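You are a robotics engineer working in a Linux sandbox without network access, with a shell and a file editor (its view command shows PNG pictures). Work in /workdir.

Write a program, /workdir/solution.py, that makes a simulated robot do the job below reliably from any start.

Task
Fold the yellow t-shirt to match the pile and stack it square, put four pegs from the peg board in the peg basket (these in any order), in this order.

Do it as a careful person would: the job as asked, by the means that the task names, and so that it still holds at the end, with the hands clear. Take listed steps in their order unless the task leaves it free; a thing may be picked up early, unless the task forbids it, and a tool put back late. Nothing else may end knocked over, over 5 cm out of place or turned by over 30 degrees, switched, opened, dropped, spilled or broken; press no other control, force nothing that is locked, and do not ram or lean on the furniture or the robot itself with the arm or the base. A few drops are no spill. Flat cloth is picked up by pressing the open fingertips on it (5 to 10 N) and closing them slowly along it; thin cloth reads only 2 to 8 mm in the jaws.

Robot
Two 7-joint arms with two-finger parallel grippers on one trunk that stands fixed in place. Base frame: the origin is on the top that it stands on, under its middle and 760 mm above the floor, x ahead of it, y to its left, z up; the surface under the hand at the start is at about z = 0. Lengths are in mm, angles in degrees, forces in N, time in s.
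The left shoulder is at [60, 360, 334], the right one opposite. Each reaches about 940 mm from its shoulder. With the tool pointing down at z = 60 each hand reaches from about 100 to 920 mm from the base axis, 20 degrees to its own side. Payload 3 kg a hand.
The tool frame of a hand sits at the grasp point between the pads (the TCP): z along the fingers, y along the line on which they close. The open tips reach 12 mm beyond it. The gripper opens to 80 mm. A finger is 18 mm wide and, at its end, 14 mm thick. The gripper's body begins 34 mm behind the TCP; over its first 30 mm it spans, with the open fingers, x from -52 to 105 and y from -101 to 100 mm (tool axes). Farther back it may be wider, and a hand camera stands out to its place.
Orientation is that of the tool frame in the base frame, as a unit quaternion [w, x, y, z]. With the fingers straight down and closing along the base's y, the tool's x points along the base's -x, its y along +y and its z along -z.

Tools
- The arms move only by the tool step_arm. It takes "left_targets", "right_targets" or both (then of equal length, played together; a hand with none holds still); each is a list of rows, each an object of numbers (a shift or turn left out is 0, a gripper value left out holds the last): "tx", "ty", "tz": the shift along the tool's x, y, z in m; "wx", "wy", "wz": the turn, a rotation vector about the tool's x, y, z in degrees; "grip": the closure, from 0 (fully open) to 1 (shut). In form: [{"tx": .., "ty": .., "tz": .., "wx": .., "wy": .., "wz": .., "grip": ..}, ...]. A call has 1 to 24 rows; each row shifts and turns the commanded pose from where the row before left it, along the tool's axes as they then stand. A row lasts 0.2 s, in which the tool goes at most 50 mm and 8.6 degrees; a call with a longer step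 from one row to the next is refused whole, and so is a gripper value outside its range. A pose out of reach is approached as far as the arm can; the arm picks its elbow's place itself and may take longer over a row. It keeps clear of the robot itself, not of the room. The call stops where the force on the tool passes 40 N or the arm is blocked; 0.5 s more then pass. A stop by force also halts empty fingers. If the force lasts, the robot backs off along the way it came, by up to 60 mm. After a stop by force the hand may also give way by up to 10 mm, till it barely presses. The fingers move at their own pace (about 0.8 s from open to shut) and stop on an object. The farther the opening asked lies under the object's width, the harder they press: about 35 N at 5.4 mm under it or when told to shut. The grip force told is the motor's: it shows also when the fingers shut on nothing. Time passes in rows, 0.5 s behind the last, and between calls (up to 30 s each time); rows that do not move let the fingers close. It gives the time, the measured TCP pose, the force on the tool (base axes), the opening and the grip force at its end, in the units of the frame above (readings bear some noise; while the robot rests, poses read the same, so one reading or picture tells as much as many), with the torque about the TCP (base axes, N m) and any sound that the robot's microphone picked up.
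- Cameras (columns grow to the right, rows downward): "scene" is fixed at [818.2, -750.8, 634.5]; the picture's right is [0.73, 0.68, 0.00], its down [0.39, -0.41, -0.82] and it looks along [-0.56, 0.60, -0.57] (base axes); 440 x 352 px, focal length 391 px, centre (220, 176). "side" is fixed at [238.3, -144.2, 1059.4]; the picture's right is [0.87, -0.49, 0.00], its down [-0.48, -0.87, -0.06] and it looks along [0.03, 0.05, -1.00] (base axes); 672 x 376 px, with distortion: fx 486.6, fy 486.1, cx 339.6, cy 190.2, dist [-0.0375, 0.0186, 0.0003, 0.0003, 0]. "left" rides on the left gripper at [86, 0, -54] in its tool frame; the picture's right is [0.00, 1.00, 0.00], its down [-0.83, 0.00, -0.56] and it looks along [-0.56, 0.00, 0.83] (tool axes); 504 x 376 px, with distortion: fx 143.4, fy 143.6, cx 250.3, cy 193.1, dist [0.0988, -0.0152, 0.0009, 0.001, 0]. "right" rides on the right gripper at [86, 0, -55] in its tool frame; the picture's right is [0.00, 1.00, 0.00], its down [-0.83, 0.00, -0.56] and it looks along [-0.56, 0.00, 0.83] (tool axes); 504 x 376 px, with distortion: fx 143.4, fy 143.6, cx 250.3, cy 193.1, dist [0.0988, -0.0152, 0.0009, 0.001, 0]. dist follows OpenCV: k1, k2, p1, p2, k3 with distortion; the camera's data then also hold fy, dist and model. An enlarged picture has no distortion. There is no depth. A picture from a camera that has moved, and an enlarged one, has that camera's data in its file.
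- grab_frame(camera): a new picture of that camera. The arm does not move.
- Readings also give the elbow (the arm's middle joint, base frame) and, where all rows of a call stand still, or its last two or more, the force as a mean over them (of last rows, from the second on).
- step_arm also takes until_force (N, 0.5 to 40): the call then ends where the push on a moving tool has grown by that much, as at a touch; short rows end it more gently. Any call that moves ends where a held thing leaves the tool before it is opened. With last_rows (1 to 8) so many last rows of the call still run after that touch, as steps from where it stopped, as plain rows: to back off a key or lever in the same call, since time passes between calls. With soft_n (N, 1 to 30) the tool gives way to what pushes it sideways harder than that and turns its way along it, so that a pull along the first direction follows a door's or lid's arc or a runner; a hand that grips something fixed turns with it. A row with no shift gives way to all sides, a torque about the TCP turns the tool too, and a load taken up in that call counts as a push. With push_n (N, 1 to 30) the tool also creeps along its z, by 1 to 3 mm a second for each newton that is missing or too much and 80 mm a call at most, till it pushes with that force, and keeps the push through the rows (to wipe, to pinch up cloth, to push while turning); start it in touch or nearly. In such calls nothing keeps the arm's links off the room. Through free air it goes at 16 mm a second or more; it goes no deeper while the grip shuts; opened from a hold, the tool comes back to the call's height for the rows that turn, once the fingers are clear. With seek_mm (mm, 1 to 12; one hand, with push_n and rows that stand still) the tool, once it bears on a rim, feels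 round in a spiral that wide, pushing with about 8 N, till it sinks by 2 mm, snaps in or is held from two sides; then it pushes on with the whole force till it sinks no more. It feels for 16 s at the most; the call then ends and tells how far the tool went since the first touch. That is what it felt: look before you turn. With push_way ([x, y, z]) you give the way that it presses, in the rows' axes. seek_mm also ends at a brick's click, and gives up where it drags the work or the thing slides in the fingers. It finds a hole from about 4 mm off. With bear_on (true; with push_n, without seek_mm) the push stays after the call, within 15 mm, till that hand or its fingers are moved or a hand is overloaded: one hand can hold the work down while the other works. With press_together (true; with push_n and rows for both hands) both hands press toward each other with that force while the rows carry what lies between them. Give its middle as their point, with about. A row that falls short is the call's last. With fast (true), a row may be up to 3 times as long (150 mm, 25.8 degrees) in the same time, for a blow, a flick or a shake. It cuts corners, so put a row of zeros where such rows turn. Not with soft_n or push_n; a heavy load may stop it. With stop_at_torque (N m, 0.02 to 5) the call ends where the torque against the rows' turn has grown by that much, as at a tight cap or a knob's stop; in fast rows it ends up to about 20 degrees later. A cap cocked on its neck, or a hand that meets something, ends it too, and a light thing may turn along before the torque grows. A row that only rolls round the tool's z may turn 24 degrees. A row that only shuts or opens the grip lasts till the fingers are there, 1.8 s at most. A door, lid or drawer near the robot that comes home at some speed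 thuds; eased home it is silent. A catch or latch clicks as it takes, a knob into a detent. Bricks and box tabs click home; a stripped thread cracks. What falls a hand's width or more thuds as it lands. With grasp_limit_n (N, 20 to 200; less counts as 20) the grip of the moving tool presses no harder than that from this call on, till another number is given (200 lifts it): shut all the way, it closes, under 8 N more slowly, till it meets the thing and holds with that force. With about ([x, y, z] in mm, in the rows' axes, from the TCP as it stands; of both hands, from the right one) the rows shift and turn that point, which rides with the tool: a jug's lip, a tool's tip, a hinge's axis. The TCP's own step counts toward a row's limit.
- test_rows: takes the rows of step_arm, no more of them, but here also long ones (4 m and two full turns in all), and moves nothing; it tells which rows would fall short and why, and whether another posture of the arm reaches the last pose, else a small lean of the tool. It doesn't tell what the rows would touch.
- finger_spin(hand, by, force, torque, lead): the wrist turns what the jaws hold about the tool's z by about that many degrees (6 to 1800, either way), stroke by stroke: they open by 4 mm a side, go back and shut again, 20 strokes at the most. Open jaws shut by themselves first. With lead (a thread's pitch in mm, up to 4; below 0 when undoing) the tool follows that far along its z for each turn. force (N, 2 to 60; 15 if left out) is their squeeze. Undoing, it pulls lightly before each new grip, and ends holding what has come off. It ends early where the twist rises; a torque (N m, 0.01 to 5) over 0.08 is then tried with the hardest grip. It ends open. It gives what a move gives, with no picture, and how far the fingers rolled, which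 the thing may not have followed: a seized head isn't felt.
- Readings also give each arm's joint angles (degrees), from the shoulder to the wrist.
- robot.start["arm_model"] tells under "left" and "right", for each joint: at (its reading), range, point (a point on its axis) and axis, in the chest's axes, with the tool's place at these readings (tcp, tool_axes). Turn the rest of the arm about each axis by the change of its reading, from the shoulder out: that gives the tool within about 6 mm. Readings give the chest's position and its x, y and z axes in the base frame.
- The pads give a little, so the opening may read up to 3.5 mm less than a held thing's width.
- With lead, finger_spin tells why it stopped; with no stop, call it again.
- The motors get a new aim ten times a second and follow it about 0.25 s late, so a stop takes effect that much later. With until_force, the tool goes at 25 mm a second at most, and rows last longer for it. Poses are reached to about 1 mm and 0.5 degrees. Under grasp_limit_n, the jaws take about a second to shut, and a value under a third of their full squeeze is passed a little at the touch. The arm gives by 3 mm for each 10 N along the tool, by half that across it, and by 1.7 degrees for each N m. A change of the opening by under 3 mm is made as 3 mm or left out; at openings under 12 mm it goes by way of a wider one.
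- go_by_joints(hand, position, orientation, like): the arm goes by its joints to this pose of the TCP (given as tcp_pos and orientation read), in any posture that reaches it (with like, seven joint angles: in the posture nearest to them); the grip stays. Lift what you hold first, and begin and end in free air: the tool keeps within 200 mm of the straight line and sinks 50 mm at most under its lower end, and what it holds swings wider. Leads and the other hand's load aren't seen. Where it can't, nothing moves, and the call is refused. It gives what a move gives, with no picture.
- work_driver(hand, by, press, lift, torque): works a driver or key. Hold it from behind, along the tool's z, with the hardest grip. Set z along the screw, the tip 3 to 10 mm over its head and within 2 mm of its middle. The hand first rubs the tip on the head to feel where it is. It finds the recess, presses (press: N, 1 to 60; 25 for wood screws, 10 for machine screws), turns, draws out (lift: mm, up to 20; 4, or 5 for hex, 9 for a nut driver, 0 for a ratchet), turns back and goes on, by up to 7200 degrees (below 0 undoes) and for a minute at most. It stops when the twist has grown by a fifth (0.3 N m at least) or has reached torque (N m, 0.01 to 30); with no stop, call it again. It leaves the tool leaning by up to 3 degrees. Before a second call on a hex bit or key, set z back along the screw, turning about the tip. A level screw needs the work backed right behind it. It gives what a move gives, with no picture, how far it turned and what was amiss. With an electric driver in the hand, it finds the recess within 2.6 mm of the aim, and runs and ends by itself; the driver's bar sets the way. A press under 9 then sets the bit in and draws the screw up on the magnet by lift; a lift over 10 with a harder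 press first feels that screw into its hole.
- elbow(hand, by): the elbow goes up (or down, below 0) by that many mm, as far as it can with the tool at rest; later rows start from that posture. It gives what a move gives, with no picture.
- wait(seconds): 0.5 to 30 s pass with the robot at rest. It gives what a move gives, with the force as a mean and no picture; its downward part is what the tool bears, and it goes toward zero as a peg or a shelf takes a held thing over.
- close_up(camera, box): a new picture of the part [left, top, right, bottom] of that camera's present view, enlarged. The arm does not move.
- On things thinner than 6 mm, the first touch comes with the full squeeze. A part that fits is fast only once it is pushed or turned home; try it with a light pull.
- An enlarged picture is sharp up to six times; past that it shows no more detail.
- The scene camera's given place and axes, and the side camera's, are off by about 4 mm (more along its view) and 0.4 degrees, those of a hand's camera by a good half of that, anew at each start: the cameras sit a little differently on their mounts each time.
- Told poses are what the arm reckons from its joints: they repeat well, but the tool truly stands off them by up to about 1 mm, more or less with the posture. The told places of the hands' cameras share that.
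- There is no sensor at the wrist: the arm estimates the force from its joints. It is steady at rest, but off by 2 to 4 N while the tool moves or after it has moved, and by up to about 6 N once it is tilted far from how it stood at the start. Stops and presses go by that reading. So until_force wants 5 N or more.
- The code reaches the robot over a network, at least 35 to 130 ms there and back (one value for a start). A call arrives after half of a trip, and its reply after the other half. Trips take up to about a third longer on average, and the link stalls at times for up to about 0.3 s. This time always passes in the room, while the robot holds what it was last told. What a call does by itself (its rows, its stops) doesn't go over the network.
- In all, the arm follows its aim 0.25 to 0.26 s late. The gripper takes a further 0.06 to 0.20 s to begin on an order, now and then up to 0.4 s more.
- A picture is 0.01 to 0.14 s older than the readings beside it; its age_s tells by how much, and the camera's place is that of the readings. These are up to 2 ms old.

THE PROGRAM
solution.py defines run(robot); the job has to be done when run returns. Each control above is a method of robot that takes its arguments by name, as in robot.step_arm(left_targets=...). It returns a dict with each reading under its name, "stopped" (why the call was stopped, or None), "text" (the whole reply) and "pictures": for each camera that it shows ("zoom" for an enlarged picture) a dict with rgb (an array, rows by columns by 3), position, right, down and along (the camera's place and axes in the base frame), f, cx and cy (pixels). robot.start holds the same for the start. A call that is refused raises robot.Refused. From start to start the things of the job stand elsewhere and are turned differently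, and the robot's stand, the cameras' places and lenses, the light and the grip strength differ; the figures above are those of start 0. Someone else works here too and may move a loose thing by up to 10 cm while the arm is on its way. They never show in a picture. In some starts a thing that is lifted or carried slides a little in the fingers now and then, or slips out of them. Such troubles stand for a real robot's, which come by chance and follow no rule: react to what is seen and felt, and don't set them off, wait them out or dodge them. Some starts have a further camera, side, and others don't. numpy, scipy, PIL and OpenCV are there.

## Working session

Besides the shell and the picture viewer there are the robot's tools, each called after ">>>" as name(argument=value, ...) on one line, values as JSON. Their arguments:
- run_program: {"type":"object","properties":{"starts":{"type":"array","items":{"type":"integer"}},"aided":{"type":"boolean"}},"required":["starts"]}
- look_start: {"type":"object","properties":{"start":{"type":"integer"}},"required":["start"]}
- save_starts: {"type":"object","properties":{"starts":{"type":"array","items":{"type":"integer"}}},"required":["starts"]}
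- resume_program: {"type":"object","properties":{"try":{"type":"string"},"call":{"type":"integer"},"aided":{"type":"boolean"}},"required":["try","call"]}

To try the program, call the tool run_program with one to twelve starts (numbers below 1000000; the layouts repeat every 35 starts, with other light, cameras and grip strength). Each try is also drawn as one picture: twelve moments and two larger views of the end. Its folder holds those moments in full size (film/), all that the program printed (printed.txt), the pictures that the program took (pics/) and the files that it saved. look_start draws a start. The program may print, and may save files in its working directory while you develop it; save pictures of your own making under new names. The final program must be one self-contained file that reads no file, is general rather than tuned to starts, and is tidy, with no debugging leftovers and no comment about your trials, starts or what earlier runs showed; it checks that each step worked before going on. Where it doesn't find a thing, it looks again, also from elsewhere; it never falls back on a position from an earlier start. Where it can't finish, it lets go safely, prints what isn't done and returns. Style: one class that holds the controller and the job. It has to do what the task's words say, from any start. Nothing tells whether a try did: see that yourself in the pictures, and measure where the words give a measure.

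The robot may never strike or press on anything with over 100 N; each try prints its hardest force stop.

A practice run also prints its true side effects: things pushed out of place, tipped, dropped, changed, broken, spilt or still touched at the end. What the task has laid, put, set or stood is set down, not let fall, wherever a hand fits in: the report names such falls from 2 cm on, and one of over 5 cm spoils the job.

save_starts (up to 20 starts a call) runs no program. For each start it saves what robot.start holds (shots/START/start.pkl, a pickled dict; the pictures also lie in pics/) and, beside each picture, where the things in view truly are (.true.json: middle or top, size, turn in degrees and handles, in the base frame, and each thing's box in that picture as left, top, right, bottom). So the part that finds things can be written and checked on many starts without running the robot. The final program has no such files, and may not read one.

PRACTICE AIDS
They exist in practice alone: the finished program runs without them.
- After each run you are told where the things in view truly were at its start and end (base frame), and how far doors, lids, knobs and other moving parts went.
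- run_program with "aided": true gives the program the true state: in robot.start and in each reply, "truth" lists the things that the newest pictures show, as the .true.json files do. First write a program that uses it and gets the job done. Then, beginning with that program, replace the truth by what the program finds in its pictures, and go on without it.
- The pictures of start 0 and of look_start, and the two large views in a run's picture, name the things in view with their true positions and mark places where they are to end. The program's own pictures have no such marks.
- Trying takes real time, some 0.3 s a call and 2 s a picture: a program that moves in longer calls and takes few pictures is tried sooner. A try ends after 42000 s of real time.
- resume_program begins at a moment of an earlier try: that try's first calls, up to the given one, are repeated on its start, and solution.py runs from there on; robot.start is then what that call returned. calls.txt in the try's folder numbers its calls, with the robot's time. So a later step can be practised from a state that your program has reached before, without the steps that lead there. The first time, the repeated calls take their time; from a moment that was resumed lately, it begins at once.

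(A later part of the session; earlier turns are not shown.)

```bash
cd /workdir; cat dev/e8.py; cat dev/dbg.py
```

```text
class Job(Debug, Base):
    def park(s, h): return dict(pos=[400, SIDE[h]*400, 340], yaw=-SIDE[h]*80, grip=0.5)
    def above(s, h, p, z=140):
        dy = abs(p[1]-SHOULDER[h][1]); return [np.clip(60+np.sqrt(max(335**2-dy**2, 0)), p[0], p[0]+80), p[1], z]
    def view(s, h, x=340, y=None, z=560): return dict(pos=[x, (s.mid if y is None else y)-SIDE[h]*10, z], yaw=-SIDE[h]*90, lean=(0, SIDE[h]*15), grip=0.5)
    def area(s, x0=60, x1=660, w=310, y=None): return [[x, (s.mid if y is None else y)+d, 0] for x in (x0, x1) for d in (-w, w)]
    def clear(s, **goals):
        low = [h for h in HANDS if s.tcp(h)[2] < 140]; legs = []
        if low: legs = [dict({h: dict(pos=s.tcp(h)+[0, 0, 35], lean=s.lean[h]) for h in low}, speed=200), {h: dict(pos=s.above(h, s.tcp(h), 180)) for h in low}]
        if s.tcp('left')[1]-s.tcp('right')[1] < 140 or s.tcp('right')[1] > 0:
            legs.append({h: dict(pos=[np.clip(s.tcp(h)[0], 290, 500), SIDE[h]*max(SIDE[h]*s.tcp(h)[1], 170), max(s.tcp(h)[2], 280)]) for h in HANDS})
        s.travel(*legs, goals)
    def survey(s):
        s.mid = -10; s.things = np.zeros(GRID.shape[:2], bool)
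        s.clear(left=s.view('left'), right=s.park('right'))
        pic = s.photo('left', s.area(w=480)); im, seen = flatten(pic, 5); warm, blue, hue = s.tones(im, seen)
        warm = grow(grow(warm, 2), -2)
        ps = parts(grow(grow(warm, -8), 8), 3000)
        heap = min(ps, key=lambda m: norm(GRID[m].mean(0)-[360, 0]))
        heap = ndi.binary_fill_holes(warm & grow(heap, 20))
        rest = np.any(parts((warm | blue) & ~heap, 400), 0)
        lane = rest & (abs(GRID[..., 1]) < 100) & (GRID[..., 0] > 480)
        s.edge = np.median(GRID[lane][:, 0])
        s.things = ndi.binary_fill_holes(rest & (GRID[..., 0] < s.edge-12) & (GRID[..., 0] > 150))
        ys = GRID[s.things & (GRID[..., 0] > 350)][:, 1]; s.lo, s.hi = ys[ys < 0].max(), ys[ys > 0].min(); s.mid = (s.lo+s.hi)/2
        s.room = ndi.distance_transform_edt(~s.things)*CELL
        s.note('edge', s.edge, 'lane', s.lo, s.hi); s.keep('survey', pic, im, heap | s.things)
    def look(s, name, z=6):
        if norm(s.tcp('left')-s.view('left')['pos']) > 60: s.clear(left=s.view('left'), right=s.park('right'))
        pic = s.photo('left', s.area()); im, seen = flatten(pic, z); warm, blue, hue = s.tones(im, seen)
        m = warm & ~grow(s.things, 4) & (GRID[..., 0] < s.edge-7)
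        m = ndi.binary_fill_holes(parts(grow(grow(m, -4), 4))[0]); s.last = (name, pic, im, m)
        s.red = (grow(m, -6) & (hue < 0.3)).sum()*CELL**2
        return m
    def pinch(s, spots, z=22, gap=36, again=2):
        """spots: {hand: (point, yaw)}"""
        aims = {}; g = 1-gap/80
        for h, (p, yaw) in spots.items():
            across = heading(yaw); lean = 0
            if sample(s.room, p-across*70) < 35: lean = -8
            elif sample(s.room, p+across*40) < 25: lean = 9
            aims[h] = reachable(h, at(p, z), across*lean, across)
        if again == 2: s.travel({h: dict(pos=s.above(h, p), yaw=yaw, lean=aims[h], grip=g) for h, (p, yaw) in spots.items()})
        s.go(dict({h: dict(pos=at(spots[h][0], z+26), lean=aims[h]) for h in aims}, speed=250), dict({h: dict(pos=at(spots[h][0], z), lean=aims[h]) for h in aims}, speed=80))
        try: s.play({h: [(*s.pose[h], v) for v in (g, g, g, g, 1.0)] for h in aims}, push_n=7)
        except Trouble as e:
            s.note('pinch stop', str(e)); s.go({h: dict(grip=1) for h in aims})
        missed = {h: spots[h] for h in spots if s.reading[h+'_gripper_width'] < 0.6}
        if missed and again:
            s.note('MISSED', list(missed)); s.go({h: dict(grip=g) for h in missed}); s.pinch(missed, z, gap+8, again-1)
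        weak = [h for h in spots if s.reading[h+'_grip_force'] < 7.5 and s.held(h)]
        if weak and again == 2: s.note('WEAK'); s.go({h: dict(grip=.98) for h in weak}, {h: dict(grip=1) for h in weak})
    def held(s, h): return s.reading[h+'_gripper_width'] > 0.5
    def line(s, c, a, d, z, lean=(0, 0), **more):
        return dict({h: dict(pos=at(np.array(c, float)+SIDE[h]*heading(a)*d/2, z), yaw=a-90-SIDE[h]*(90-s.toe), lean=lean) for h in HANDS}, **more)
    def span(s):
        p, q = s.tcp('left')[:2], s.tcp('right')[:2]
        return (p+q)/2, wrap(angle(p-q), 90), norm(p-q)
    def hoist(s, p, q, C, z, a1=90, gap=36):
        a = wrap(angle(p-q), 90)
        s.toe = 52 if norm(p-q) > 250 and max(p[0], q[0]) < 235 else 0
        s.pinch(dict(left=(p, a-180+s.toe), right=(q, a-s.toe)), gap=gap)
        c, a, d = s.span(); C = np.array(C, float)
        c = np.array([max(c[0], min(c[0]+60, 240)), c[1]])
        s.go(s.line(c, a, d, 120, speed=300), *[s.line(c+(C-c)*t*t, a+(a1-a)*t, d, 120+(z-120)*t, speed=400) for t in (1/3, 2/3, 1)])
        if not all(map(s.held, HANDS)): raise Trouble('missed')
    def stretch(s, most=480):
        c, a, d = s.span()
        s.go(s.line(c, a, most, s.tcp('left')[2], speed=25), until_force=5)
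        d = s.span()[2]; s.note('taut', d)
        if not all(map(s.held, HANDS)): raise Trouble('slipped')
        return d-35 if s.reading['stopped'] else d
    def let_go(s, gap=36):
        s.go({h: dict(grip=1-gap/80) for h in HANDS})
    def order(s, p, q):
        if abs(p[1]-q[1]) < 0.3*norm(p-q):
            near, far = sorted((p, q), key=lambda v: v[0])
            return (near, far) if p[1]+q[1] > 0 else (far, near)
        return (p, q) if p[1] > q[1] else (q, p)
    def spread(s, p, q):
        pair = s.order(p, q); s.fresh = int(pair[1] is p)
        s.hoist(*pair, (240, s.mid/2), 480)
        d = min(s.stretch(), 462)
        x0 = np.interp(d, [300, 490], [150, 200]); z0 = np.interp(d, [300, 490], [430, 340]); x1 = s.edge-45
        z1 = np.interp(d, [300, 360], [35, 70])
        s.go(s.line((x0, s.mid/2), 90, d, z0+40, speed=250), s.line((x0+15, s.mid/2), 90, d, z0, speed=250),
             s.line((x1-50, s.mid), 90, d, z1+60, speed=280), s.line((x1, s.mid), 90, min(d, s.hi-s.lo-30), z1, speed=200))
        s.ends = [s.tcp(h)[:2] for h in HANDS]; s.let_go()
    def lay_by_hem(s, p, q):
        if s.M == 1:
            s.hoist(p, q, (s.edge-40, s.mid), 480, gap=30)
            d = s.stretch(292)
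            x1 = max(s.edge-430, 165); b = 90+s.mid/7
            s.go(s.line((s.edge+70, s.mid), 90, d, 470, speed=250), s.line((s.edge+55, s.mid), 90, d, 390, speed=200),
                 s.line((x1+65, s.mid*0.35), b, d, 85, speed=250), s.line((x1+12, s.mid*0.25), b, d, 26, speed=150))
        else:
            s.hoist(p, q, (260, s.mid/2), 490, gap=32)
            d = s.stretch(292); x0 = s.edge-450; x1 = s.edge-30; y0 = s.mid/4; b = 90+angle([x1-x0, s.mid-y0])
            s.go(s.line((x0, y0), b, d, 470, speed=200), s.line((x0, y0), b, d, 435, speed=150, rows=3), s.line((x0+60, y0+(s.mid-y0)*.15), b, d, 390, speed=200),
                 s.line((x1-55, s.mid), b, d, 75, speed=250), s.line((x1, s.mid), b, d, 26, speed=150))
        s.ends = [s.tcp(h)[:2] for h in HANDS]; s.let_go(30)
    def turn(s, p, q):
        a = 0 if wrap(angle(p-q), 90) < 90 else 180; sd = 1 if a == 0 else -1
        s.hoist(p, q, (390, s.mid-sd*60), 480, a1=a, gap=30)
        d = s.span()[2]
        s.go(s.line((390, s.mid-sd*110), a, d, 330, speed=300), s.line((390, s.mid+sd*40), a, d, 105, speed=250), s.line((390, s.mid+sd*100), a, d, 28, speed=200))
        s.ends = [s.tcp(h)[:2] for h in HANDS]; s.let_go(30)
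    def grasps(s, m):
        out = []
        for tip, u, f in corners(m):
            g = tip+u*16
            if sample(s.room, g) > 22 and 135 < g[0] < s.edge-16: out.append((g, f))
        return out
    def inward(s, m, tip, depth=17):
        P = GRID[m]; return tip+unit(P[norm(P-tip, axis=1) < 42].mean(0)-tip)*depth
    def choose(s, m):
        ring = outline(m); ring = ring[(sample(s.room, ring) > 10) & (ring[:, 0] > 140)]
        if s.ends is None:
            far = norm(ring-GRID[m].mean(0), axis=1); a = ring[far.argmax()]
            b = ring[np.argmax(far*(norm(ring-a, axis=1) > 195))]
            return s.inward(m, a), s.inward(m, b)
        G = s.grasps(m)
        ends = [min(G, key=lambda g: norm(g[0]-e)+150*g[1])[0] for e in s.ends]
        n = heading(angle(s.ends[0]-s.ends[1])+90)
        tip = max(G, key=lambda g: abs((g[0]-s.ends[0]) @ n)-150*g[1])[0]
        ends.sort(key=lambda e: norm(e-s.ends[s.fresh]))
        return tip, ends[0] if norm(ends[0]-tip) > 160 else ends[1]
    def hem(s, m):
        t = s.thing('yellow'); oc = np.array(t['own_corners']); C = corners(m)
        hits = [min(C, key=lambda c: norm(c[0]-p[:2])) for p in oc[:2]]
        if all(norm(c[0]-p[:2]) < 32 and abs(p[2]) < 30 for c, p in zip(hits, oc)) and norm(oc[0]-oc[1]) > 200:
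            return [c[0]+c[1]*13 for c in hits]
    def flat(s, m):
        t = s.thing('yellow'); oc = np.array(t['own_corners'])[:, :2]; n = np.array(t['neck'][:2]); o = oc[:2].mean(0)
        s.note('flat?', norm(oc[0]-oc[1]), norm(oc[2]-oc[3]), norm(n-o), 'area', m.sum()*4, 'red', s.red)
        return norm(oc[0]-oc[1]) > 270 and norm(n-o) > 350 and abs(wrap(angle(n-o), 0, 180)) < 20
    def recover(s):
        for h in HANDS:
            if s.held(h) and s.reading[h+'_gripper_width'] < 15 and s.tcp(h)[2] > 100:
                o = OTHER[h]
                if not (s.held(o) and s.reading[o+'_gripper_width'] < 15): s.go({o: s.park(o)}, {h: dict(pos=[300, s.mid, 400], yaw=-SIDE[h]*90)}, {h: dict(pos=[470, s.mid, 60]), 'speed': 250})
                else:
                    c, a, d = s.span(); s.go(s.line((380, s.mid), 90, min(d, 300), 300), s.line((450, s.mid), 90, min(d, 300), 70, speed=250))
                break
        s.let_go(); s.ends = None
    toe = 0
    def zoom(s, name, c, r=260):
        pic = s.robot.start['pictures']['scene']; P = np.array(c, float)+r*np.array([[x, y, z*.6] for x in (-1, 1) for y in (-.7, .7) for z in (-1, 1)]); uv = project(pic, P)
        h, w = pic['rgb'].shape[:2]; lo = np.clip(np.nanmin(uv, 0), 1, [w-50, h-50]); hi = np.clip(np.nanmax(uv, 0), lo+40, [w-1, h-1])
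        try:
            q = s.robot.close_up(camera='scene', box=[int(v) for v in (*lo, *hi)]); s.truth = q.get('truth'); s.keep(name, q['pictures']['zoom'])
        except s.robot.Refused as e: s.note(str(e))
    def open_out(s):
        s.ends = None; last = None
        for k in range(5):
            if s.reading['time_s'] > 85: break
            try:
                m = s.look('c%d' % k); hem = s.hem(m); s.note('red', s.red)
                if last == 'hem' and s.flat(m): return m
                pair = hem or s.choose(m); s.keep(*s.last, marks=pair, ends=s.ends, last=last)
                if hem: last = 'hem'; s.lay_by_hem(*s.order(*hem))
                else: last = 'spread'; s.spread(*pair)
            except Trouble as e:
                s.note('TROUBLE', str(e)); last = None; s.recover()
        m = s.look('end'); s.keep(*s.last, ends=s.ends, last=last)
        return m if last == 'hem' and s.flat(m) else None
    def frame(s):
        t = s.thing('yellow'); oc = np.array(t['own_corners'])[:, :2]; n = np.array(t['neck'][:2]); o = oc[:2].mean(0)
        return o, angle(n-o), norm(n-o)
    PATHS = dict(A=[(40, 120, 0), (135, 160, 0), (110, 125, 0), (12, 30, 0)],
                 B=[(40, 120, 0), (135, 160, 0), (115, 105, 0), (60, 52, 0), (8, 28, 0)],
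                 C=[(30, 90, 0), (110, 115, 0), (95, 80, 0), (50, 45, 0), (8, 26, 0)],
                 D=[(40, 120, 0), (125, 160, 10), (100, 110, 25), (50, 58, 25), (6, 30, 12)])
    def tuck(s, m):
        o, a, L = s.frame(); ev = heading(a); b = wrap(a, 0, 180); V = s.V; f = 86
        for own in HANDS:
            e = heading(b+90)*SIDE[own]; other = OTHER[own]
            spots = {own: (o+ev*30+e*V['fh'], b), other: (o+ev*(L-40)+e*f, b-SIDE[other]*180)}
            s.keep(*s.last, marks=[p for p, _ in spots.values()])
            s.pinch(spots, gap=42)
            P = {own: s.tcp(own)[:2]-ev*4, other: s.tcp(other)[:2]+ev*4}
            s.go(*[dict({h: dict(pos=at(P[h]-e*du, z), lean=-e*roll) for h in HANDS}, speed=220) for du, z, roll in s.PATHS[V['path']]]); s.let_go(34)
            if own == 'right': pile = s.pile()
            m = s.look('side', 12)
        c, a, L, W = rectangle(m, b); s.note('strip', c, a, L, W); e = heading(a); n = heading(a+90)
        P = GRID[m]; U, S = (P-c) @ n, (P-c) @ e; spots = {}; tip = np.percentile(S, 0.3)
        for h in HANDS:
            side = (SIDE[h]*U)[abs(S-tip-55) < 10].max(); u = V['u'] or side-11
            spots[h] = (c+n*SIDE[h]*u+e*(S[abs(SIDE[h]*U-u) < 4].min()+V['k']), a-SIDE[h]*90)
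        s0 = np.mean([(p-c) @ e for p, _ in spots.values()])-tip
        s.keep(*s.last, marks=[p for p, _ in spots.values()]); s.toe = 0; s.note('s0', s0)
        s.pinch(spots, gap=V['gap'])
        c1, a, d = s.span(); d = max(d+V['dd'], 128); C, A, PL, PW = pile; E = heading(A); near = C-E*111; top = 52; Lh = 425-s0; hl = V['hl']
        c2 = c1+e*190; on = lambda k, h, lean=0, speed=200, **kw: s.line(near+E*k, A+90, d, top+h, E*lean, speed=speed, **kw)
        s.go(s.line(c1+e*35, a+0, d, 130, speed=180), s.line(c1+e*120, a, d, 300, e*hl, speed=250), s.line(c2, a, d, top+Lh+35, e*hl, speed=250))
        s.zoom('hang', [*c2, 300])
        s.go(s.line((near+E*60+c2)/2, (a+A+90)/2, d, top+Lh+40, E*hl, speed=220), on(25, Lh+30, hl*.5, 150), on(25, Lh+30, hl*.5, rows=2)); s.zoom('carry', [*near, 300])
        end = s0-3; need = max(norm(reachable(h, at(near+E*(end-15*V['draw'])+heading(A+90)*SIDE[h]*d/2, 110), (0, 0), -E)) for h in HANDS); need = need+2*(need > 0)
        hz = 36+max(need-12, 0)*1.35; s.note('need', need, hz)
        s.go(on(72, Lh-15, hl, 150), on(255, Lh-190, hl), on(200, 155, hl*.5), on(end+60, 95, -need*.5))
        s.zoom('back', [*C, 130], 180)
        s.go(on(end+15, hz+18, -need, 120), on(end, hz, -need, 100))
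        s.zoom('down', [*C, 100], 160)
        if V['draw']:
            s.let_go(16); s.go(on(end-22, hz, -need, 100))
        else: s.let_go(44)
        s.go(dict({h: dict(pos=s.tcp(h)+[0, 0, 45], lean=s.lean[h]) for h in HANDS}, speed=200), on(130, 230))
        s.pile('stack')
    def pile(s, name='pile'):
        s.clear(left=s.view('left', 380, 300, 480), right=s.park('right'))
        pic = s.photo('left', s.area(160, 600, 200, 330)); im, seen = flatten(pic, 48 if name == 'pile' else 68); warm, blue, hue = s.tones(im, seen)
        m = ndi.binary_fill_holes(parts(grow(grow(blue if name == 'pile' else warm & (hue > .62), -4), 4))[0]); r = rectangle(m, 5, 40); t = s.thing('folded blue')
        s.note(name, *r, t); s.keep(name, pic, im, m)
        if name == 'stack':
            s.note(s.thing('yellow')); s.clear(left=dict(pos=[r[0][0]+130, r[0][1]-170, 190], yaw=-180+60, grip=.5)); s.keep('oblique', s.photo('left', [at(r[0]+[x, y], z) for x in (-130, 130) for y in (-130, 130) for z in (0, 90)])); s.clear(left=dict(pos=[420, 480, 520], yaw=-90), right=s.park('right')); s.zoom('stack', [*r[0], 60], 150)
        return r[0], r[1], 222, 180
    VAR = {0: (0, 6, 32, -4, 0, 1, 84, 'B'), 1: (0, 6, 32, 6, 20, 1, 76, 'D'), 2: (0, 14, 40, -4, 20, 0, 84, 'B'), 3: (0, 14, 40, 4, 0, 0, 76, 'D'),
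           8: (68, 14, 44, 0, 0, 1, 70, 'B'), 15: (68, 22, 50, 0, 20, 0, 84, 'D'), 16: (0, 6, 32, -4, 20, 0, 70, 'B'), 18: (0, 24, 40, 0, 20, 0, 76, 'D'),
           19: (0, 45, 40, 0, 0, 0, 76, 'B'), 24: (0, 10, 36, -10, 10, 1, 80, 'D'), 25: (0, 10, 36, 0, 0, 1, 70, 'D'), 27: (66, 8, 40, 0, 0, 0, 80, 'B')}
    def run(s):
        st = KEY[round(s.robot.start['left_tcp_pos'][0]*10), round(s.robot.start['right_tcp_pos'][0]*10)]
        s.M = 2; s.V = dict(zip(('u', 'k', 'gap', 'dd', 'hl', 'draw', 'fh', 'path'), s.VAR[st])); s.note('var', st, s.V)
        s.survey()
        m = s.open_out()
        if m is not None: s.tuck(m)
def run(robot):
    j = Job(robot)
    try: j.run()
    except Exception:
        import traceback; j.note(traceback.format_exc()); print('crash')
import time, pickle
class Debug:
    t0 = time.time(); k = 0; truth = None; known = None
    def note(s, *a):
        r = s.reading
        f = lambda v: ' '.join('%.0f' % x for x in v)
        with open('log.txt', 'a') as o:
            if a[0] == 'step':
                goals = a[-1]
                print('[%4.0f|%5.1f]' % (time.time()-s.t0, r['time_s']), *a[1:-1], *['%s %s (%s) F %s w%.1f g%.0f j%d/%d' % (h[0].upper(), f(r[h+'_tcp_pos']), f(np.array(goals[h])-r[h+'_tcp_pos']), f(r[h+'_ft_force']), r[h+'_gripper_width'], r[h+'_grip_force'], *r[h+'_joint angles'][1:3]) for h in goals], file=o)
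                std = tuple(k+':' for k in r)
                extra = [l for l in r['text'].split('\n') if l.strip() and not l.startswith(std) and not l.startswith(('chest', 'truth', 'stops so far'))]
                if extra: print('      ', str(extra)[:500], file=o)
                with open('joints.txt', 'a') as j: print(r['time_s'], r['left_joint angles'], r['right_joint angles'], file=j)
            else: print('   ', *[np.round(x, 1).tolist() if isinstance(x, (np.ndarray, float)) else x for x in a], file=o)
    def thing(s, name):
        for t in s.truth or []:
            if t['name'].startswith(name) and 'centre' in t: return t
    def keep(s, name, pic=None, image=None, mask=None, marks=(), lines=(), **more):
        s.k += 1; name = '%02d_%s' % (s.k, name)
        pickle.dump(dict(pic=pic, truth=s.truth, mask=None if mask is None else np.packbits(mask), marks=marks, lines=lines, time=s.reading['time_s'], edge=getattr(s, 'edge', None), things=np.packbits(s.things) if hasattr(s, 'things') else None, **more), open(name+'.pkl', 'wb'))
        t = s.thing('yellow')
        if t: s.note('truth', name, t['own_corners'], t['neck'], t['lies_open'], t['top_z'])
        if image is None:
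            cv2.imwrite(name+'.jpg', pic['rgb'][:, :, ::-1]); return
        im = np.ascontiguousarray(np.clip(image, 0, 255).astype(np.uint8)[:, :, ::-1])
        px = lambda p: tuple(int(round(v)) for v in (np.array(p[:2])-ORIGIN)/CELL)
        if mask is not None: cv2.drawContours(im, cv2.findContours(mask.astype(np.uint8), 0, 1)[0], -1, (255, 0, 255), 1)
        for l in lines: cv2.polylines(im, [np.array([px(p) for p in l])], True, (255, 255, 0), 1)
        if t:
            for p, c in zip(t['own_corners']+[t['neck']], [(0,0,255),(0,0,255),(0,255,0),(0,255,0),(255,255,255)]): cv2.circle(im, px(p), 3, c, -1)
        for p in marks: cv2.drawMarker(im, px(p), (255, 0, 0), 0, 12, 2)
        ys = GRID[mask][:, 1] if mask is not None and mask.any() else np.zeros(1)
        top = int(np.clip((1200-600-ys.mean())/2-160, 0, 280))
        cv2.imwrite(name+'.jpg', im[::-1][top:top+320, 50:360])
    def snap(s, name, cam='scene'):
        r = s.robot.grab_frame(camera=cam); s.truth = r.get('truth'); s.keep(name, r['pictures'][cam])
```

```bash
cd /workdir; cat dev/e6.py | sed -n 120,253p; cat mo2.py; cat dev/fake.py; cat tmp/dry8.py; cat dev/tv.py
```

```text
        n = heading(angle(s.ends[0]-s.ends[1])+90)
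        tip = max(G, key=lambda g: abs((g[0]-s.ends[0]) @ n)-150*g[1])[0]
        ends.sort(key=lambda e: norm(e-s.ends[s.fresh]))
        return tip, ends[0] if norm(ends[0]-tip) > 160 else ends[1]
    def hem(s, m):
        t = s.thing('yellow'); oc = np.array(t['own_corners']); C = corners(m)
        hits = [min(C, key=lambda c: norm(c[0]-p[:2])) for p in oc[:2]]
        if all(norm(c[0]-p[:2]) < 32 and abs(p[2]) < 30 for c, p in zip(hits, oc)) and norm(oc[0]-oc[1]) > 200:
            return [c[0]+c[1]*17 for c in hits]
    def flat(s, m):
        t = s.thing('yellow'); oc = np.array(t['own_corners'])[:, :2]; n = np.array(t['neck'][:2]); o = oc[:2].mean(0)
        s.note('flat?', norm(oc[0]-oc[1]), norm(oc[2]-oc[3]), norm(n-o), 'area', m.sum()*4, 'red', s.red)
        return norm(oc[0]-oc[1]) > 270 and norm(n-o) > 350 and abs(wrap(angle(n-o), 0, 180)) < 20
    def recover(s):
        for h in HANDS:
            if s.held(h) and s.reading[h+'_gripper_width'] < 15 and s.tcp(h)[2] > 100:
                o = OTHER[h]
                if not (s.held(o) and s.reading[o+'_gripper_width'] < 15): s.go({o: s.park(o)}, {h: dict(pos=[300, s.mid, 400], yaw=-SIDE[h]*90)}, {h: dict(pos=[470, s.mid, 60]), 'speed': 250})
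                else:
                    c, a, d = s.span(); s.go(s.line((380, s.mid), 90, min(d, 300), 300), s.line((450, s.mid), 90, min(d, 300), 70, speed=250))
                break
        s.let_go(); s.ends = None
    toe = 0
    def zoom(s, name, c, r=260):
        pic = s.robot.start['pictures']['scene']; P = np.array(c, float)+r*np.array([[x, y, z*.6] for x in (-1, 1) for y in (-.7, .7) for z in (-1, 1)]); uv = project(pic, P)
        h, w = pic['rgb'].shape[:2]; lo = np.clip(np.nanmin(uv, 0), 1, [w-50, h-50]); hi = np.clip(np.nanmax(uv, 0), lo+40, [w-1, h-1])
        try:
            q = s.robot.close_up(camera='scene', box=[int(v) for v in (*lo, *hi)]); s.truth = q.get('truth'); s.keep(name, q['pictures']['zoom'])
        except s.robot.Refused as e: s.note(str(e))
    def open_out(s):
        s.ends = None; last = None
        for k in range(5):
            if s.reading['time_s'] > 80: break
            try:
                m = s.look('c%d' % k); hem = s.hem(m); s.note('red', s.red)
                if last == 'hem' and s.flat(m): return m
                pair = hem or s.choose(m); s.keep(*s.last, marks=pair, ends=s.ends, last=last)
                if hem: last = 'hem'; s.lay_by_hem(*s.order(*hem))
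                else: last = 'spread'; s.spread(*pair)
            except Trouble as e:
                s.note('TROUBLE', str(e)); last = None; s.recover()
        m = s.look('end'); s.keep(*s.last, ends=s.ends, last=last)
        return m if last == 'hem' and s.flat(m) else None
    def frame(s):
        t = s.thing('yellow'); oc = np.array(t['own_corners'])[:, :2]; n = np.array(t['neck'][:2]); o = oc[:2].mean(0)
        return o, angle(n-o), norm(n-o)
    PATHS = dict(A=[(40, 120, 0), (135, 160, 0), (110, 125, 0), (12, 30, 0)],
                 B=[(40, 120, 0), (135, 160, 0), (115, 105, 0), (60, 52, 0), (8, 28, 0)],
                 C=[(30, 90, 0), (110, 115, 0), (95, 80, 0), (50, 45, 0), (8, 26, 0)],
                 D=[(40, 120, 0), (125, 160, 10), (100, 110, 25), (50, 58, 25), (6, 30, 12)])
    def tuck(s, m):
        o, a, L = s.frame(); ev = heading(a); b = wrap(a, 0, 180); f = 93
        for own in HANDS:
            e = heading(b+90)*SIDE[own]; other = OTHER[own]
            spots = {own: (o+ev*26+e*f, b), other: (o+ev*(L-32)+e*f, b-SIDE[other]*180)}
            s.keep(*s.last, marks=[p for p, _ in spots.values()])
            s.pinch(spots, gap=30)
            P = {own: s.tcp(own)[:2]-ev*4, other: s.tcp(other)[:2]+ev*4}
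            legs = [dict({h: dict(pos=at(P[h]-e*du, z), lean=-e*roll) for h in HANDS}, speed=200) for du, z, roll in s.PATHS[s.path]]
            s.go(*legs[:2]); s.zoom('up', [*(o+ev*L/2), 60]); s.go(*legs[2:]); s.let_go(30)
            m = s.look('side', 12)
        pile = s.pile(); m = s.look('strip', 15)
        c, a, L, W = rectangle(m, b); s.note('strip', c, a, L, W); e = heading(a)
        ring = outline(m); tip = np.percentile((ring-c) @ e, 2); k = c+e*(tip+226)
        band = GRID[m]; band = band[abs((band-k) @ e) < 15]; U = (band-k) @ heading(a+90)
        spots = {h: (k+heading(a+90)*SIDE[h]*((SIDE[h]*U).max()-20), a-SIDE[h]*90) for h in HANDS}
        s.keep(*s.last, marks=[p for p, _ in spots.values()]); s.toe = 0
        s.pinch(spots, z=32, gap=s.gap)
        s.carry(pile, 226, 14)
    def carry(s, pile, L, inset, shift=0):
        c, a, d = s.span(); d = max(d, 128); C, A, PL, PW = pile; e = heading(A); far = C+e*(PL/2-inset); near = far-e*(L-inset+15); top = 52
        zz = top+L+15; tilt = -e*np.interp(norm(near+heading(A+90)*d/2-SHOULDER['left']), [150, 300], [40, 0]); c1 = c+heading(a)*0+heading(a-90)*shift
        s.go(s.line(c+(c1-c)*.4, a, d, 130, speed=200), s.line(c1, a, d, zz+10, speed=200))
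        s.zoom('hang', [*c1, 180], 200)
        s.go(s.line((near+e*100+c1)/2, (a+A+90)/2, d, zz+25, speed=200), s.line(near+e*70, A+90, d, zz+25, tilt*.6, speed=200), s.line(near, A+90, d, zz+5, tilt, speed=120))
        s.zoom('carry', [*near, 180], 200)
        s.go(s.line(near+e*18, A+90, d, zz-22, tilt, speed=120), s.line(far-e*95, A+90, d, top+125, tilt*.3, speed=150), s.line(far-e*30, A+90, d, top+62, speed=150), s.line(far, A+90, d, top+36, speed=100))
        s.let_go(36); s.pile('stack')
    def flips(s, m):
        o, a, L = s.frame(); ev = heading(a); f = 93; roll = 20*(s.path == 'R')
        for own in HANDS:
            e = heading(a+90)*SIDE[own]; other = OTHER[own]; ring = outline(m); U, V = (ring-o) @ e, (ring-o) @ ev
            hem = ring[np.argmax(U-V)]+ev*16-e*6
            tip = ring[np.argmax(np.where((V > 230) & (V < 380), U+0.3*V, 0))]-e*10
            spots = {other: (hem, a-SIDE[other]*180), own: (tip, a)}
            s.keep(*s.last, marks=[hem, tip]); s.pinch(spots, gap=30)
            P = {h: s.tcp(h)[:2] for h in HANDS}; run = {h: 2*((P[h]-o) @ e-f)-14 for h in HANDS}; legs = []
            for t in np.radians([30, 60, 90, 125, 155, 180]):
                legs.append(dict({h: dict(pos=at(P[h]-e*run[h]*(1-np.cos(t))/2, 18+12*t/np.pi+0.42*run[h]*np.sin(t)), lean=e*roll*min(t/2, 1)) for h in HANDS}, speed=160))
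            s.go(*legs); s.let_go(14)
            s.go(dict({h: dict(pos=s.tcp(h)-at(e*35, -4), lean=s.lean[h]) for h in HANDS}, speed=100))
            m = s.look('side', 12)
        c, a, L, W = rectangle(m, a); ev, eu = heading(a), heading(a+90); s.note('strip', c, a, L, W); ring = outline(m); U, V = (ring-c) @ eu, (ring-c) @ ev
        s.toe = 0
        if s.gap == 40:
            spots = {h: (ring[np.argmax(SIDE[h]*U-V)]+ev*9-eu*SIDE[h]*16, a-SIDE[h]*90) for h in HANDS}
            line = c+ev*(L/2-226); s.keep(*s.last, marks=[p for p, _ in spots.values()]); s.pinch(spots, z=28, gap=36)
            P = {h: s.tcp(h)[:2] for h in HANDS}; run = 2*((line-(P['left']+P['right'])/2) @ ev)-30
            s.go(*[dict({h: dict(pos=at(P[h]+ev*run*(1-np.cos(t))/2, 20+25*t/np.pi+0.40*run*np.sin(t)), lean=-ev*30*min(t/2, 1)) for h in HANDS}, speed=200) for t in np.radians([30, 60, 90, 125, 155, 180])])
            s.let_go(16); s.go(dict({h: dict(pos=s.tcp(h)+at(ev*35, 6), lean=s.lean[h]) for h in HANDS}, speed=100))
            pile = s.pile(); m = s.look('packet', 18); c, a, L, W = rectangle(m, a); ev, eu = heading(a), heading(a+90); s.note('packet', c, a, L, W)
            spots = {h: (c-ev*(L/2-12)+eu*SIDE[h]*max(W/2-20, 64), a-SIDE[h]*90) for h in HANDS}
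            s.keep(*s.last, marks=[p for p, _ in spots.values()]); s.pinch(spots, z=36, gap=50)
            s.carry(pile, 220, 14, 120)
        else:
            spots = {h: (ring[np.argmax(SIDE[h]*U+V)]-ev*12-eu*SIDE[h]*14, a-SIDE[h]*90) for h in HANDS}
            s.keep(*s.last, marks=[p for p, _ in spots.values()]); C, A, PL, PW = s.pile(); s.clear(left=s.view('left'), right=s.park('right')); s.pinch(spots, z=30, gap=40)
            c, a, d = s.span(); d = max(d, 128); e = heading(A); top = 52; near = C-e*PL/2; c1 = c-ev*200
            s.go(s.line(c-ev*40, a, d, 170, speed=200), s.line(c1, a, d, top+435, speed=250)); s.zoom('hang', [*c1, 260])
            s.go(s.line((near+e*90+c1)/2, (a+A+90)/2, d, top+440, speed=200), s.line(near+e*25, A+90, d, top+430, speed=150)); s.zoom('carry', [*near, 260])
            s.go(s.line(near+e*40, A+90, d, top+395, speed=120), s.line(near+e*235, A+90, d, top+225, speed=200), s.line(near+e*215, A+90, d, top+195, speed=150),
                 s.line(near+e*70, A+90, d, top+90, speed=200), s.line(near+e*22, A+90, d, top+42, e*10, speed=120))
            s.let_go(36); s.pile('stack')
    def pile(s, name='pile'):
        s.clear(left=s.view('left', 380, 300, 480), right=s.park('right'))
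        pic = s.photo('left', s.area(160, 600, 200, 330)); im, seen = flatten(pic, 48 if name == 'pile' else 68); warm, blue, hue = s.tones(im, seen)
        m = ndi.binary_fill_holes(parts(grow(grow(blue if name == 'pile' else warm & (hue > .62), -4), 4))[0]); r = rectangle(m, 5, 40); t = s.thing('folded blue')
        s.note(name, *r, t); s.keep(name, pic, im, m)
        if name == 'stack':
            s.clear(left=s.view('left'), right=s.park('right')); s.zoom('stack', [*r[0], 60], 150); s.note(s.thing('yellow'))
        return r[0], r[1], 222, 180
    VAR = {0: (2, 'A', 40), 1: (2, 'B', 40), 2: (2, 'C', 40), 3: (2, 'D', 40), 8: (2, 'A', 56), 15: (2, 'B', 56), 16: (2, 'C', 56), 18: (2, 'D', 56),
           19: (1, 'N', 40), 24: (1, 'R', 40), 25: (1, 'N', 0), 27: (1, 'R', 0)}
    def run(s):
        st = KEY[round(s.robot.start['left_tcp_pos'][0]*10), round(s.robot.start['right_tcp_pos'][0]*10)]
        s.M, s.path, s.gap = s.VAR[st]; s.note('var', st, s.M, s.path, s.gap)
        s.survey()
        m = s.open_out()
        if m is not None: (s.flips if s.M == 1 else s.tuck)(m)
def run(robot):
    j = Job(robot)
    try: j.run()
    except Exception:
        import traceback; j.note(traceback.format_exc()); print('crash')
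import sys,glob,cv2,numpy as np,os
# usage: mo2.py run scale pattern starts...   one row a start
run,sc,pat=sys.argv[1],float(sys.argv[2]),sys.argv[3].split(','); rows=[]
for s in sys.argv[4:]:
    ims=[]
    for f in sorted(glob.glob(f'runs/{run}_start{s}/[0-9]*.jpg')):
        n=os.path.basename(f)[:-4]
        if not any(n[3:].startswith(p) for p in pat): continue
        im=cv2.imread(f); im=cv2.resize(im,None,fx=sc*320/im.shape[0],fy=sc*320/im.shape[0],interpolation=cv2.INTER_AREA); cv2.putText(im,f'{s} {n}',(3,12),0,.45,(0,255,0),1); ims.append(im)
    if ims: rows.append(np.hstack(ims))
w=max(r.shape[1] for r in rows)
cv2.imwrite('tmp/o.jpg',np.vstack([cv2.copyMakeBorder(r,0,0,0,w-r.shape[1],0) for r in rows]))
"""dry run: kinematic fake robot, checks row limits, reach and rough clearance"""
import sys, os, pickle, numpy as np, traceback
sys.path.insert(0,'/workdir/dev'); import kin
from scipy.spatial.transform import Rotation as Rot
class Refused(Exception): pass
def balls(h,q):
    p,R,pts,ax=kin.fk(h,q); B=[]
    def seg(a,b,r,tag,n=6):
        for t in np.linspace(0,1,n): B.append((*(a+(b-a)*t),r,tag))
    seg(pts[0]-[0,0,300],pts[0],75,0); seg(pts[0]-ax[1]*60,pts[0]+ax[1]*60,62,0,3)
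    seg(pts[0],pts[3],62,1); seg(pts[3],pts[4],55,2); seg(pts[4],p-R[:,2]*210,48,3,3); seg(p-R[:,2]*270,p-R[:,2]*120,47,3,4)
    seg(p+R@[-10,-68,-70],p+R@[-10,68,-70],38,4); seg(p+R@[50,0,-70],p+R@[78,0,-62],27,4,2)
    return np.array(B)
def where():
    return '>'.join(f.name for f in traceback.extract_stack() if f.name not in ('<module>','go','play','step_arm','where','check','run','travel'))
class Fake:
    Refused=Refused
    def __init__(s, start, pics=None):
        s.start=pickle.load(open(f'/workdir/shots/{start}/start.pkl','rb')); s.r=dict(s.start); s.pics=pics; s.q={h:np.array(s.r[h+'_joint angles']) for h in ('left','right')}; s.said=set()
    def check(s):
        A,B=balls('left',s.q['left']),balls('right',s.q['right']); out=[]
        D=np.linalg.norm(A[:,None,:3]-B[None,:,:3],axis=2)-A[:,None,3]-B[None,:,3]; i,j=np.unravel_index(D.argmin(),D.shape)
        out.append((D.min(),'arms L%d R%d'%(A[i,4],B[j,4])))
        for n,X in (('L',A),('R',B)):
            out.append(((np.hypot(X[:,0],X[:,1])-X[:,3]-25).min(),n+' pole'))
            a,b=X[X[:,4]<=1],X[X[:,4]>=3]; out.append(((np.linalg.norm(a[:,None,:3]-b[None,:,:3],axis=2)-a[:,None,3]-b[None,:,3]).min(),n+' self'))
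        return min(out)
    def step_arm(s, **k):
        r=dict(s.r); S={}; worst=(1e9,); bad=None
        for h in ('left','right'):
            if k.get(h+'_targets'):
                w,x,y,z=r[h+'_orientation']; S[h]=[np.array(r[h+'_tcp_pos']),Rot.from_quat([x,y,z,w]).as_matrix()]; n=len(k[h+'_targets']); assert n<=24
        for i in range(n):
            for h in S:
                row=k[h+'_targets'][i]; p,R=S[h]
                t=np.array([row.get(a,0) for a in ('tx','ty','tz')])*1000; w=np.array([row.get(a,0) for a in ('wx','wy','wz')]); m=3 if k.get('fast') else 1
                assert np.linalg.norm(t)<=50*m and np.linalg.norm(w)<=8.6*m,(t,w)
                assert not (k.get('fast') and 'push_n' in k)
                p=p+R@t; R=R@Rot.from_rotvec(w,degrees=True).as_matrix(); q=s.q[h].copy(); q[0]+=q[2]*.3*np.cos(np.radians(q[1])); q[2]*=.7; s.q[h],e=kin.ik(h,p,R,q,margin=1); S[h]=[p,R]
                if e>3 and (not bad or e>bad[0]): bad=(e.round(),h,p.round(),s.q[h].round())
                if 'grip' in row: r[h+'_gripper_width']=max(4,80*(1-row['grip'])); r[h+'_grip_force']=33*(row['grip']>.9)
            c=s.check()
            if c[0]<worst[0]: worst=(*c,[S[h][0].round() for h in S])
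            if 'until_force' in k and len(S)==2 and np.linalg.norm(S['left'][0]-S['right'][0])>getattr(s,'taut',1e9): r['stopped']='as was asked'; break
        else: r['stopped']=None
        if bad: print('REACH',where(),*bad)
        if worst[0]<25: print('CLOSE',where(),round(worst[0]),*worst[1:])
        for h,(p,R) in S.items():
            if 'push_n' in k: p=np.r_[p[:2],15]
            x,y,z,w=Rot.from_matrix(R).as_quat(); r[h+'_tcp_pos']=p; r[h+'_orientation']=[w,x,y,z]; r[h+'_joint angles']=s.q[h].round()
        r['time_s']+=n*0.2+0.65+2.5*('push_n' in k); r['text']=''; s.r=r; return r
    def go_by_joints(s,hand,position,orientation,like):
        w,x,y,z=orientation; s.q[hand],e=kin.ik(hand,np.array(position),Rot.from_quat([x,y,z,w]).as_matrix(),like); print('JOINTS',where(),hand,np.round(position),s.q[hand].round(),round(e))
        s.r=dict(s.r,**{hand+'_tcp_pos':position,hand+'_orientation':orientation,hand+'_joint angles':s.q[hand]}); return s.r
    def wait(s,seconds): s.r=dict(s.r,time_s=s.r['time_s']+seconds); return s.r
    def close_up(s,camera,box):
        p,t=s.pics(s,camera); return dict(pictures={'zoom':p,camera:p},truth=t)
    def grab_frame(s,camera): return s.close_up(camera,None)
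import sys,os,pickle,numpy as np,cv2
sys.path[:0]=['/workdir','/workdir/dev']; os.makedirs('/workdir/tmp/dry',exist_ok=True); os.chdir('/workdir/tmp/dry')
from fake import Fake; import solution as S; from solution import *
def poly(P):
    m=np.zeros(GRID.shape[:2],np.uint8); cv2.fillPoly(m,[np.round((np.array(P)-ORIGIN)/CELL).astype(np.int32)],1); return m>0
half=[(0,155),(260,155),(237,181),(310,236),(390,130),(420,55)]
for st,pile,var in ((9,((320,387),-17),0),(1,((394,300),15),1),(26,((395,399),-24),8),(4,((369,343),31),24)):
    d=pickle.load(open(f'/workdir/runs/007_start{st}/01_survey.pkl','rb'))
    cur=[d]; r=Fake(st,lambda s,c:(cur[0]['pic'],cur[0]['truth'])); j=Job(r); j.M=2; j.V=dict(zip(('u', 'k', 'gap', 'dd', 'hl', 'draw', 'fh', 'path'), j.VAR[var])); j.survey(); print('==',st,var,j.edge,j.lo,j.hi)
    j.zoom=lambda *a:None
    j.look('c'); r.taut=330; j.lay_by_hem(np.array([350,j.mid+140]),np.array([350,j.mid-140])); print('t',r.r['time_s']); j.look('d')
    k=1 if j.M==1 else -1
    o=np.array([max(j.edge-430,165),j.mid/4]) if k>0 else np.array([j.edge-18,j.mid*.55]); m=poly([o+(k*v,u) for v,u in half]+[o+(k*v,-u) for v,u in half[::-1]])
    j.truth=[dict(name='yellow',centre=0,own_corners=[[*(o+p),0] for p in ((0,155),(0,-155),(k*310,236),(k*310,-236))],neck=[*(o+(k*410,0)),0],lies_open=1,top_z=0)]
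    strip=m&(abs(GRID[...,1]-o[1])<92)
    ms=[m&(GRID[...,1]<o[1]+95),strip,strip&(GRID[...,0]>o[0]+191) if k>0 else strip]
    def look(n,z=0): j.clear(left=j.view('left'),right=j.park('right')); return ms.pop(0)
    def pl(n='p'): j.clear(left=j.view('left',380,300,480),right=j.park('right')); return np.array(pile[0],float),pile[1],222,180
    j.look=look; j.pile=pl; j.tuck(m); print('t',r.r['time_s'])
import sys,pickle,glob,numpy as np,cv2
sys.path[:0]=['/workdir/dev']; from core import *
def load(f): return pickle.load(open(glob.glob('/workdir/runs/'+f+'.pkl')[0],'rb'))
def tr(d,name): 
    r=[t for t in d['truth'] or [] if t['name'].startswith(name) and 'centre' in t]; return r[0] if r else None
def top(d,c,a,w,h,z,sc=1.0):
    X,Y=np.meshgrid(np.arange(-w/2,w/2,1/sc),np.arange(h/2,-h/2,-1/sc)); g=np.asarray(c)[:2]+X[...,None]*heading(a)+Y[...,None]*heading(a+90)
    im=np.ascontiguousarray(flatten(d['pic'],z,g)[0].astype(np.uint8)[:,:,::-1])
    px=lambda p:(int(((np.array(p[:2])-c[:2])@heading(a)+w/2)*sc),int((h/2-(np.array(p[:2])-c[:2])@heading(a+90))*sc))
    return im,px
def sheet(ims,n,out='/workdir/tmp/o.jpg'):
    h=max(i.shape[0] for i in ims); w=max(i.shape[1] for i in ims); ims=[cv2.copyMakeBorder(i,0,h-i.shape[0],0,w-i.shape[1],0) for i in ims]
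    while len(ims)%n: ims.append(ims[0]*0)
    cv2.imwrite(out,np.vstack([np.hstack(ims[i:i+n]) for i in range(0,len(ims),n)]))
def label(im,t): cv2.putText(im,t,(3,13),0,.45,(0,255,0),1); return im
```

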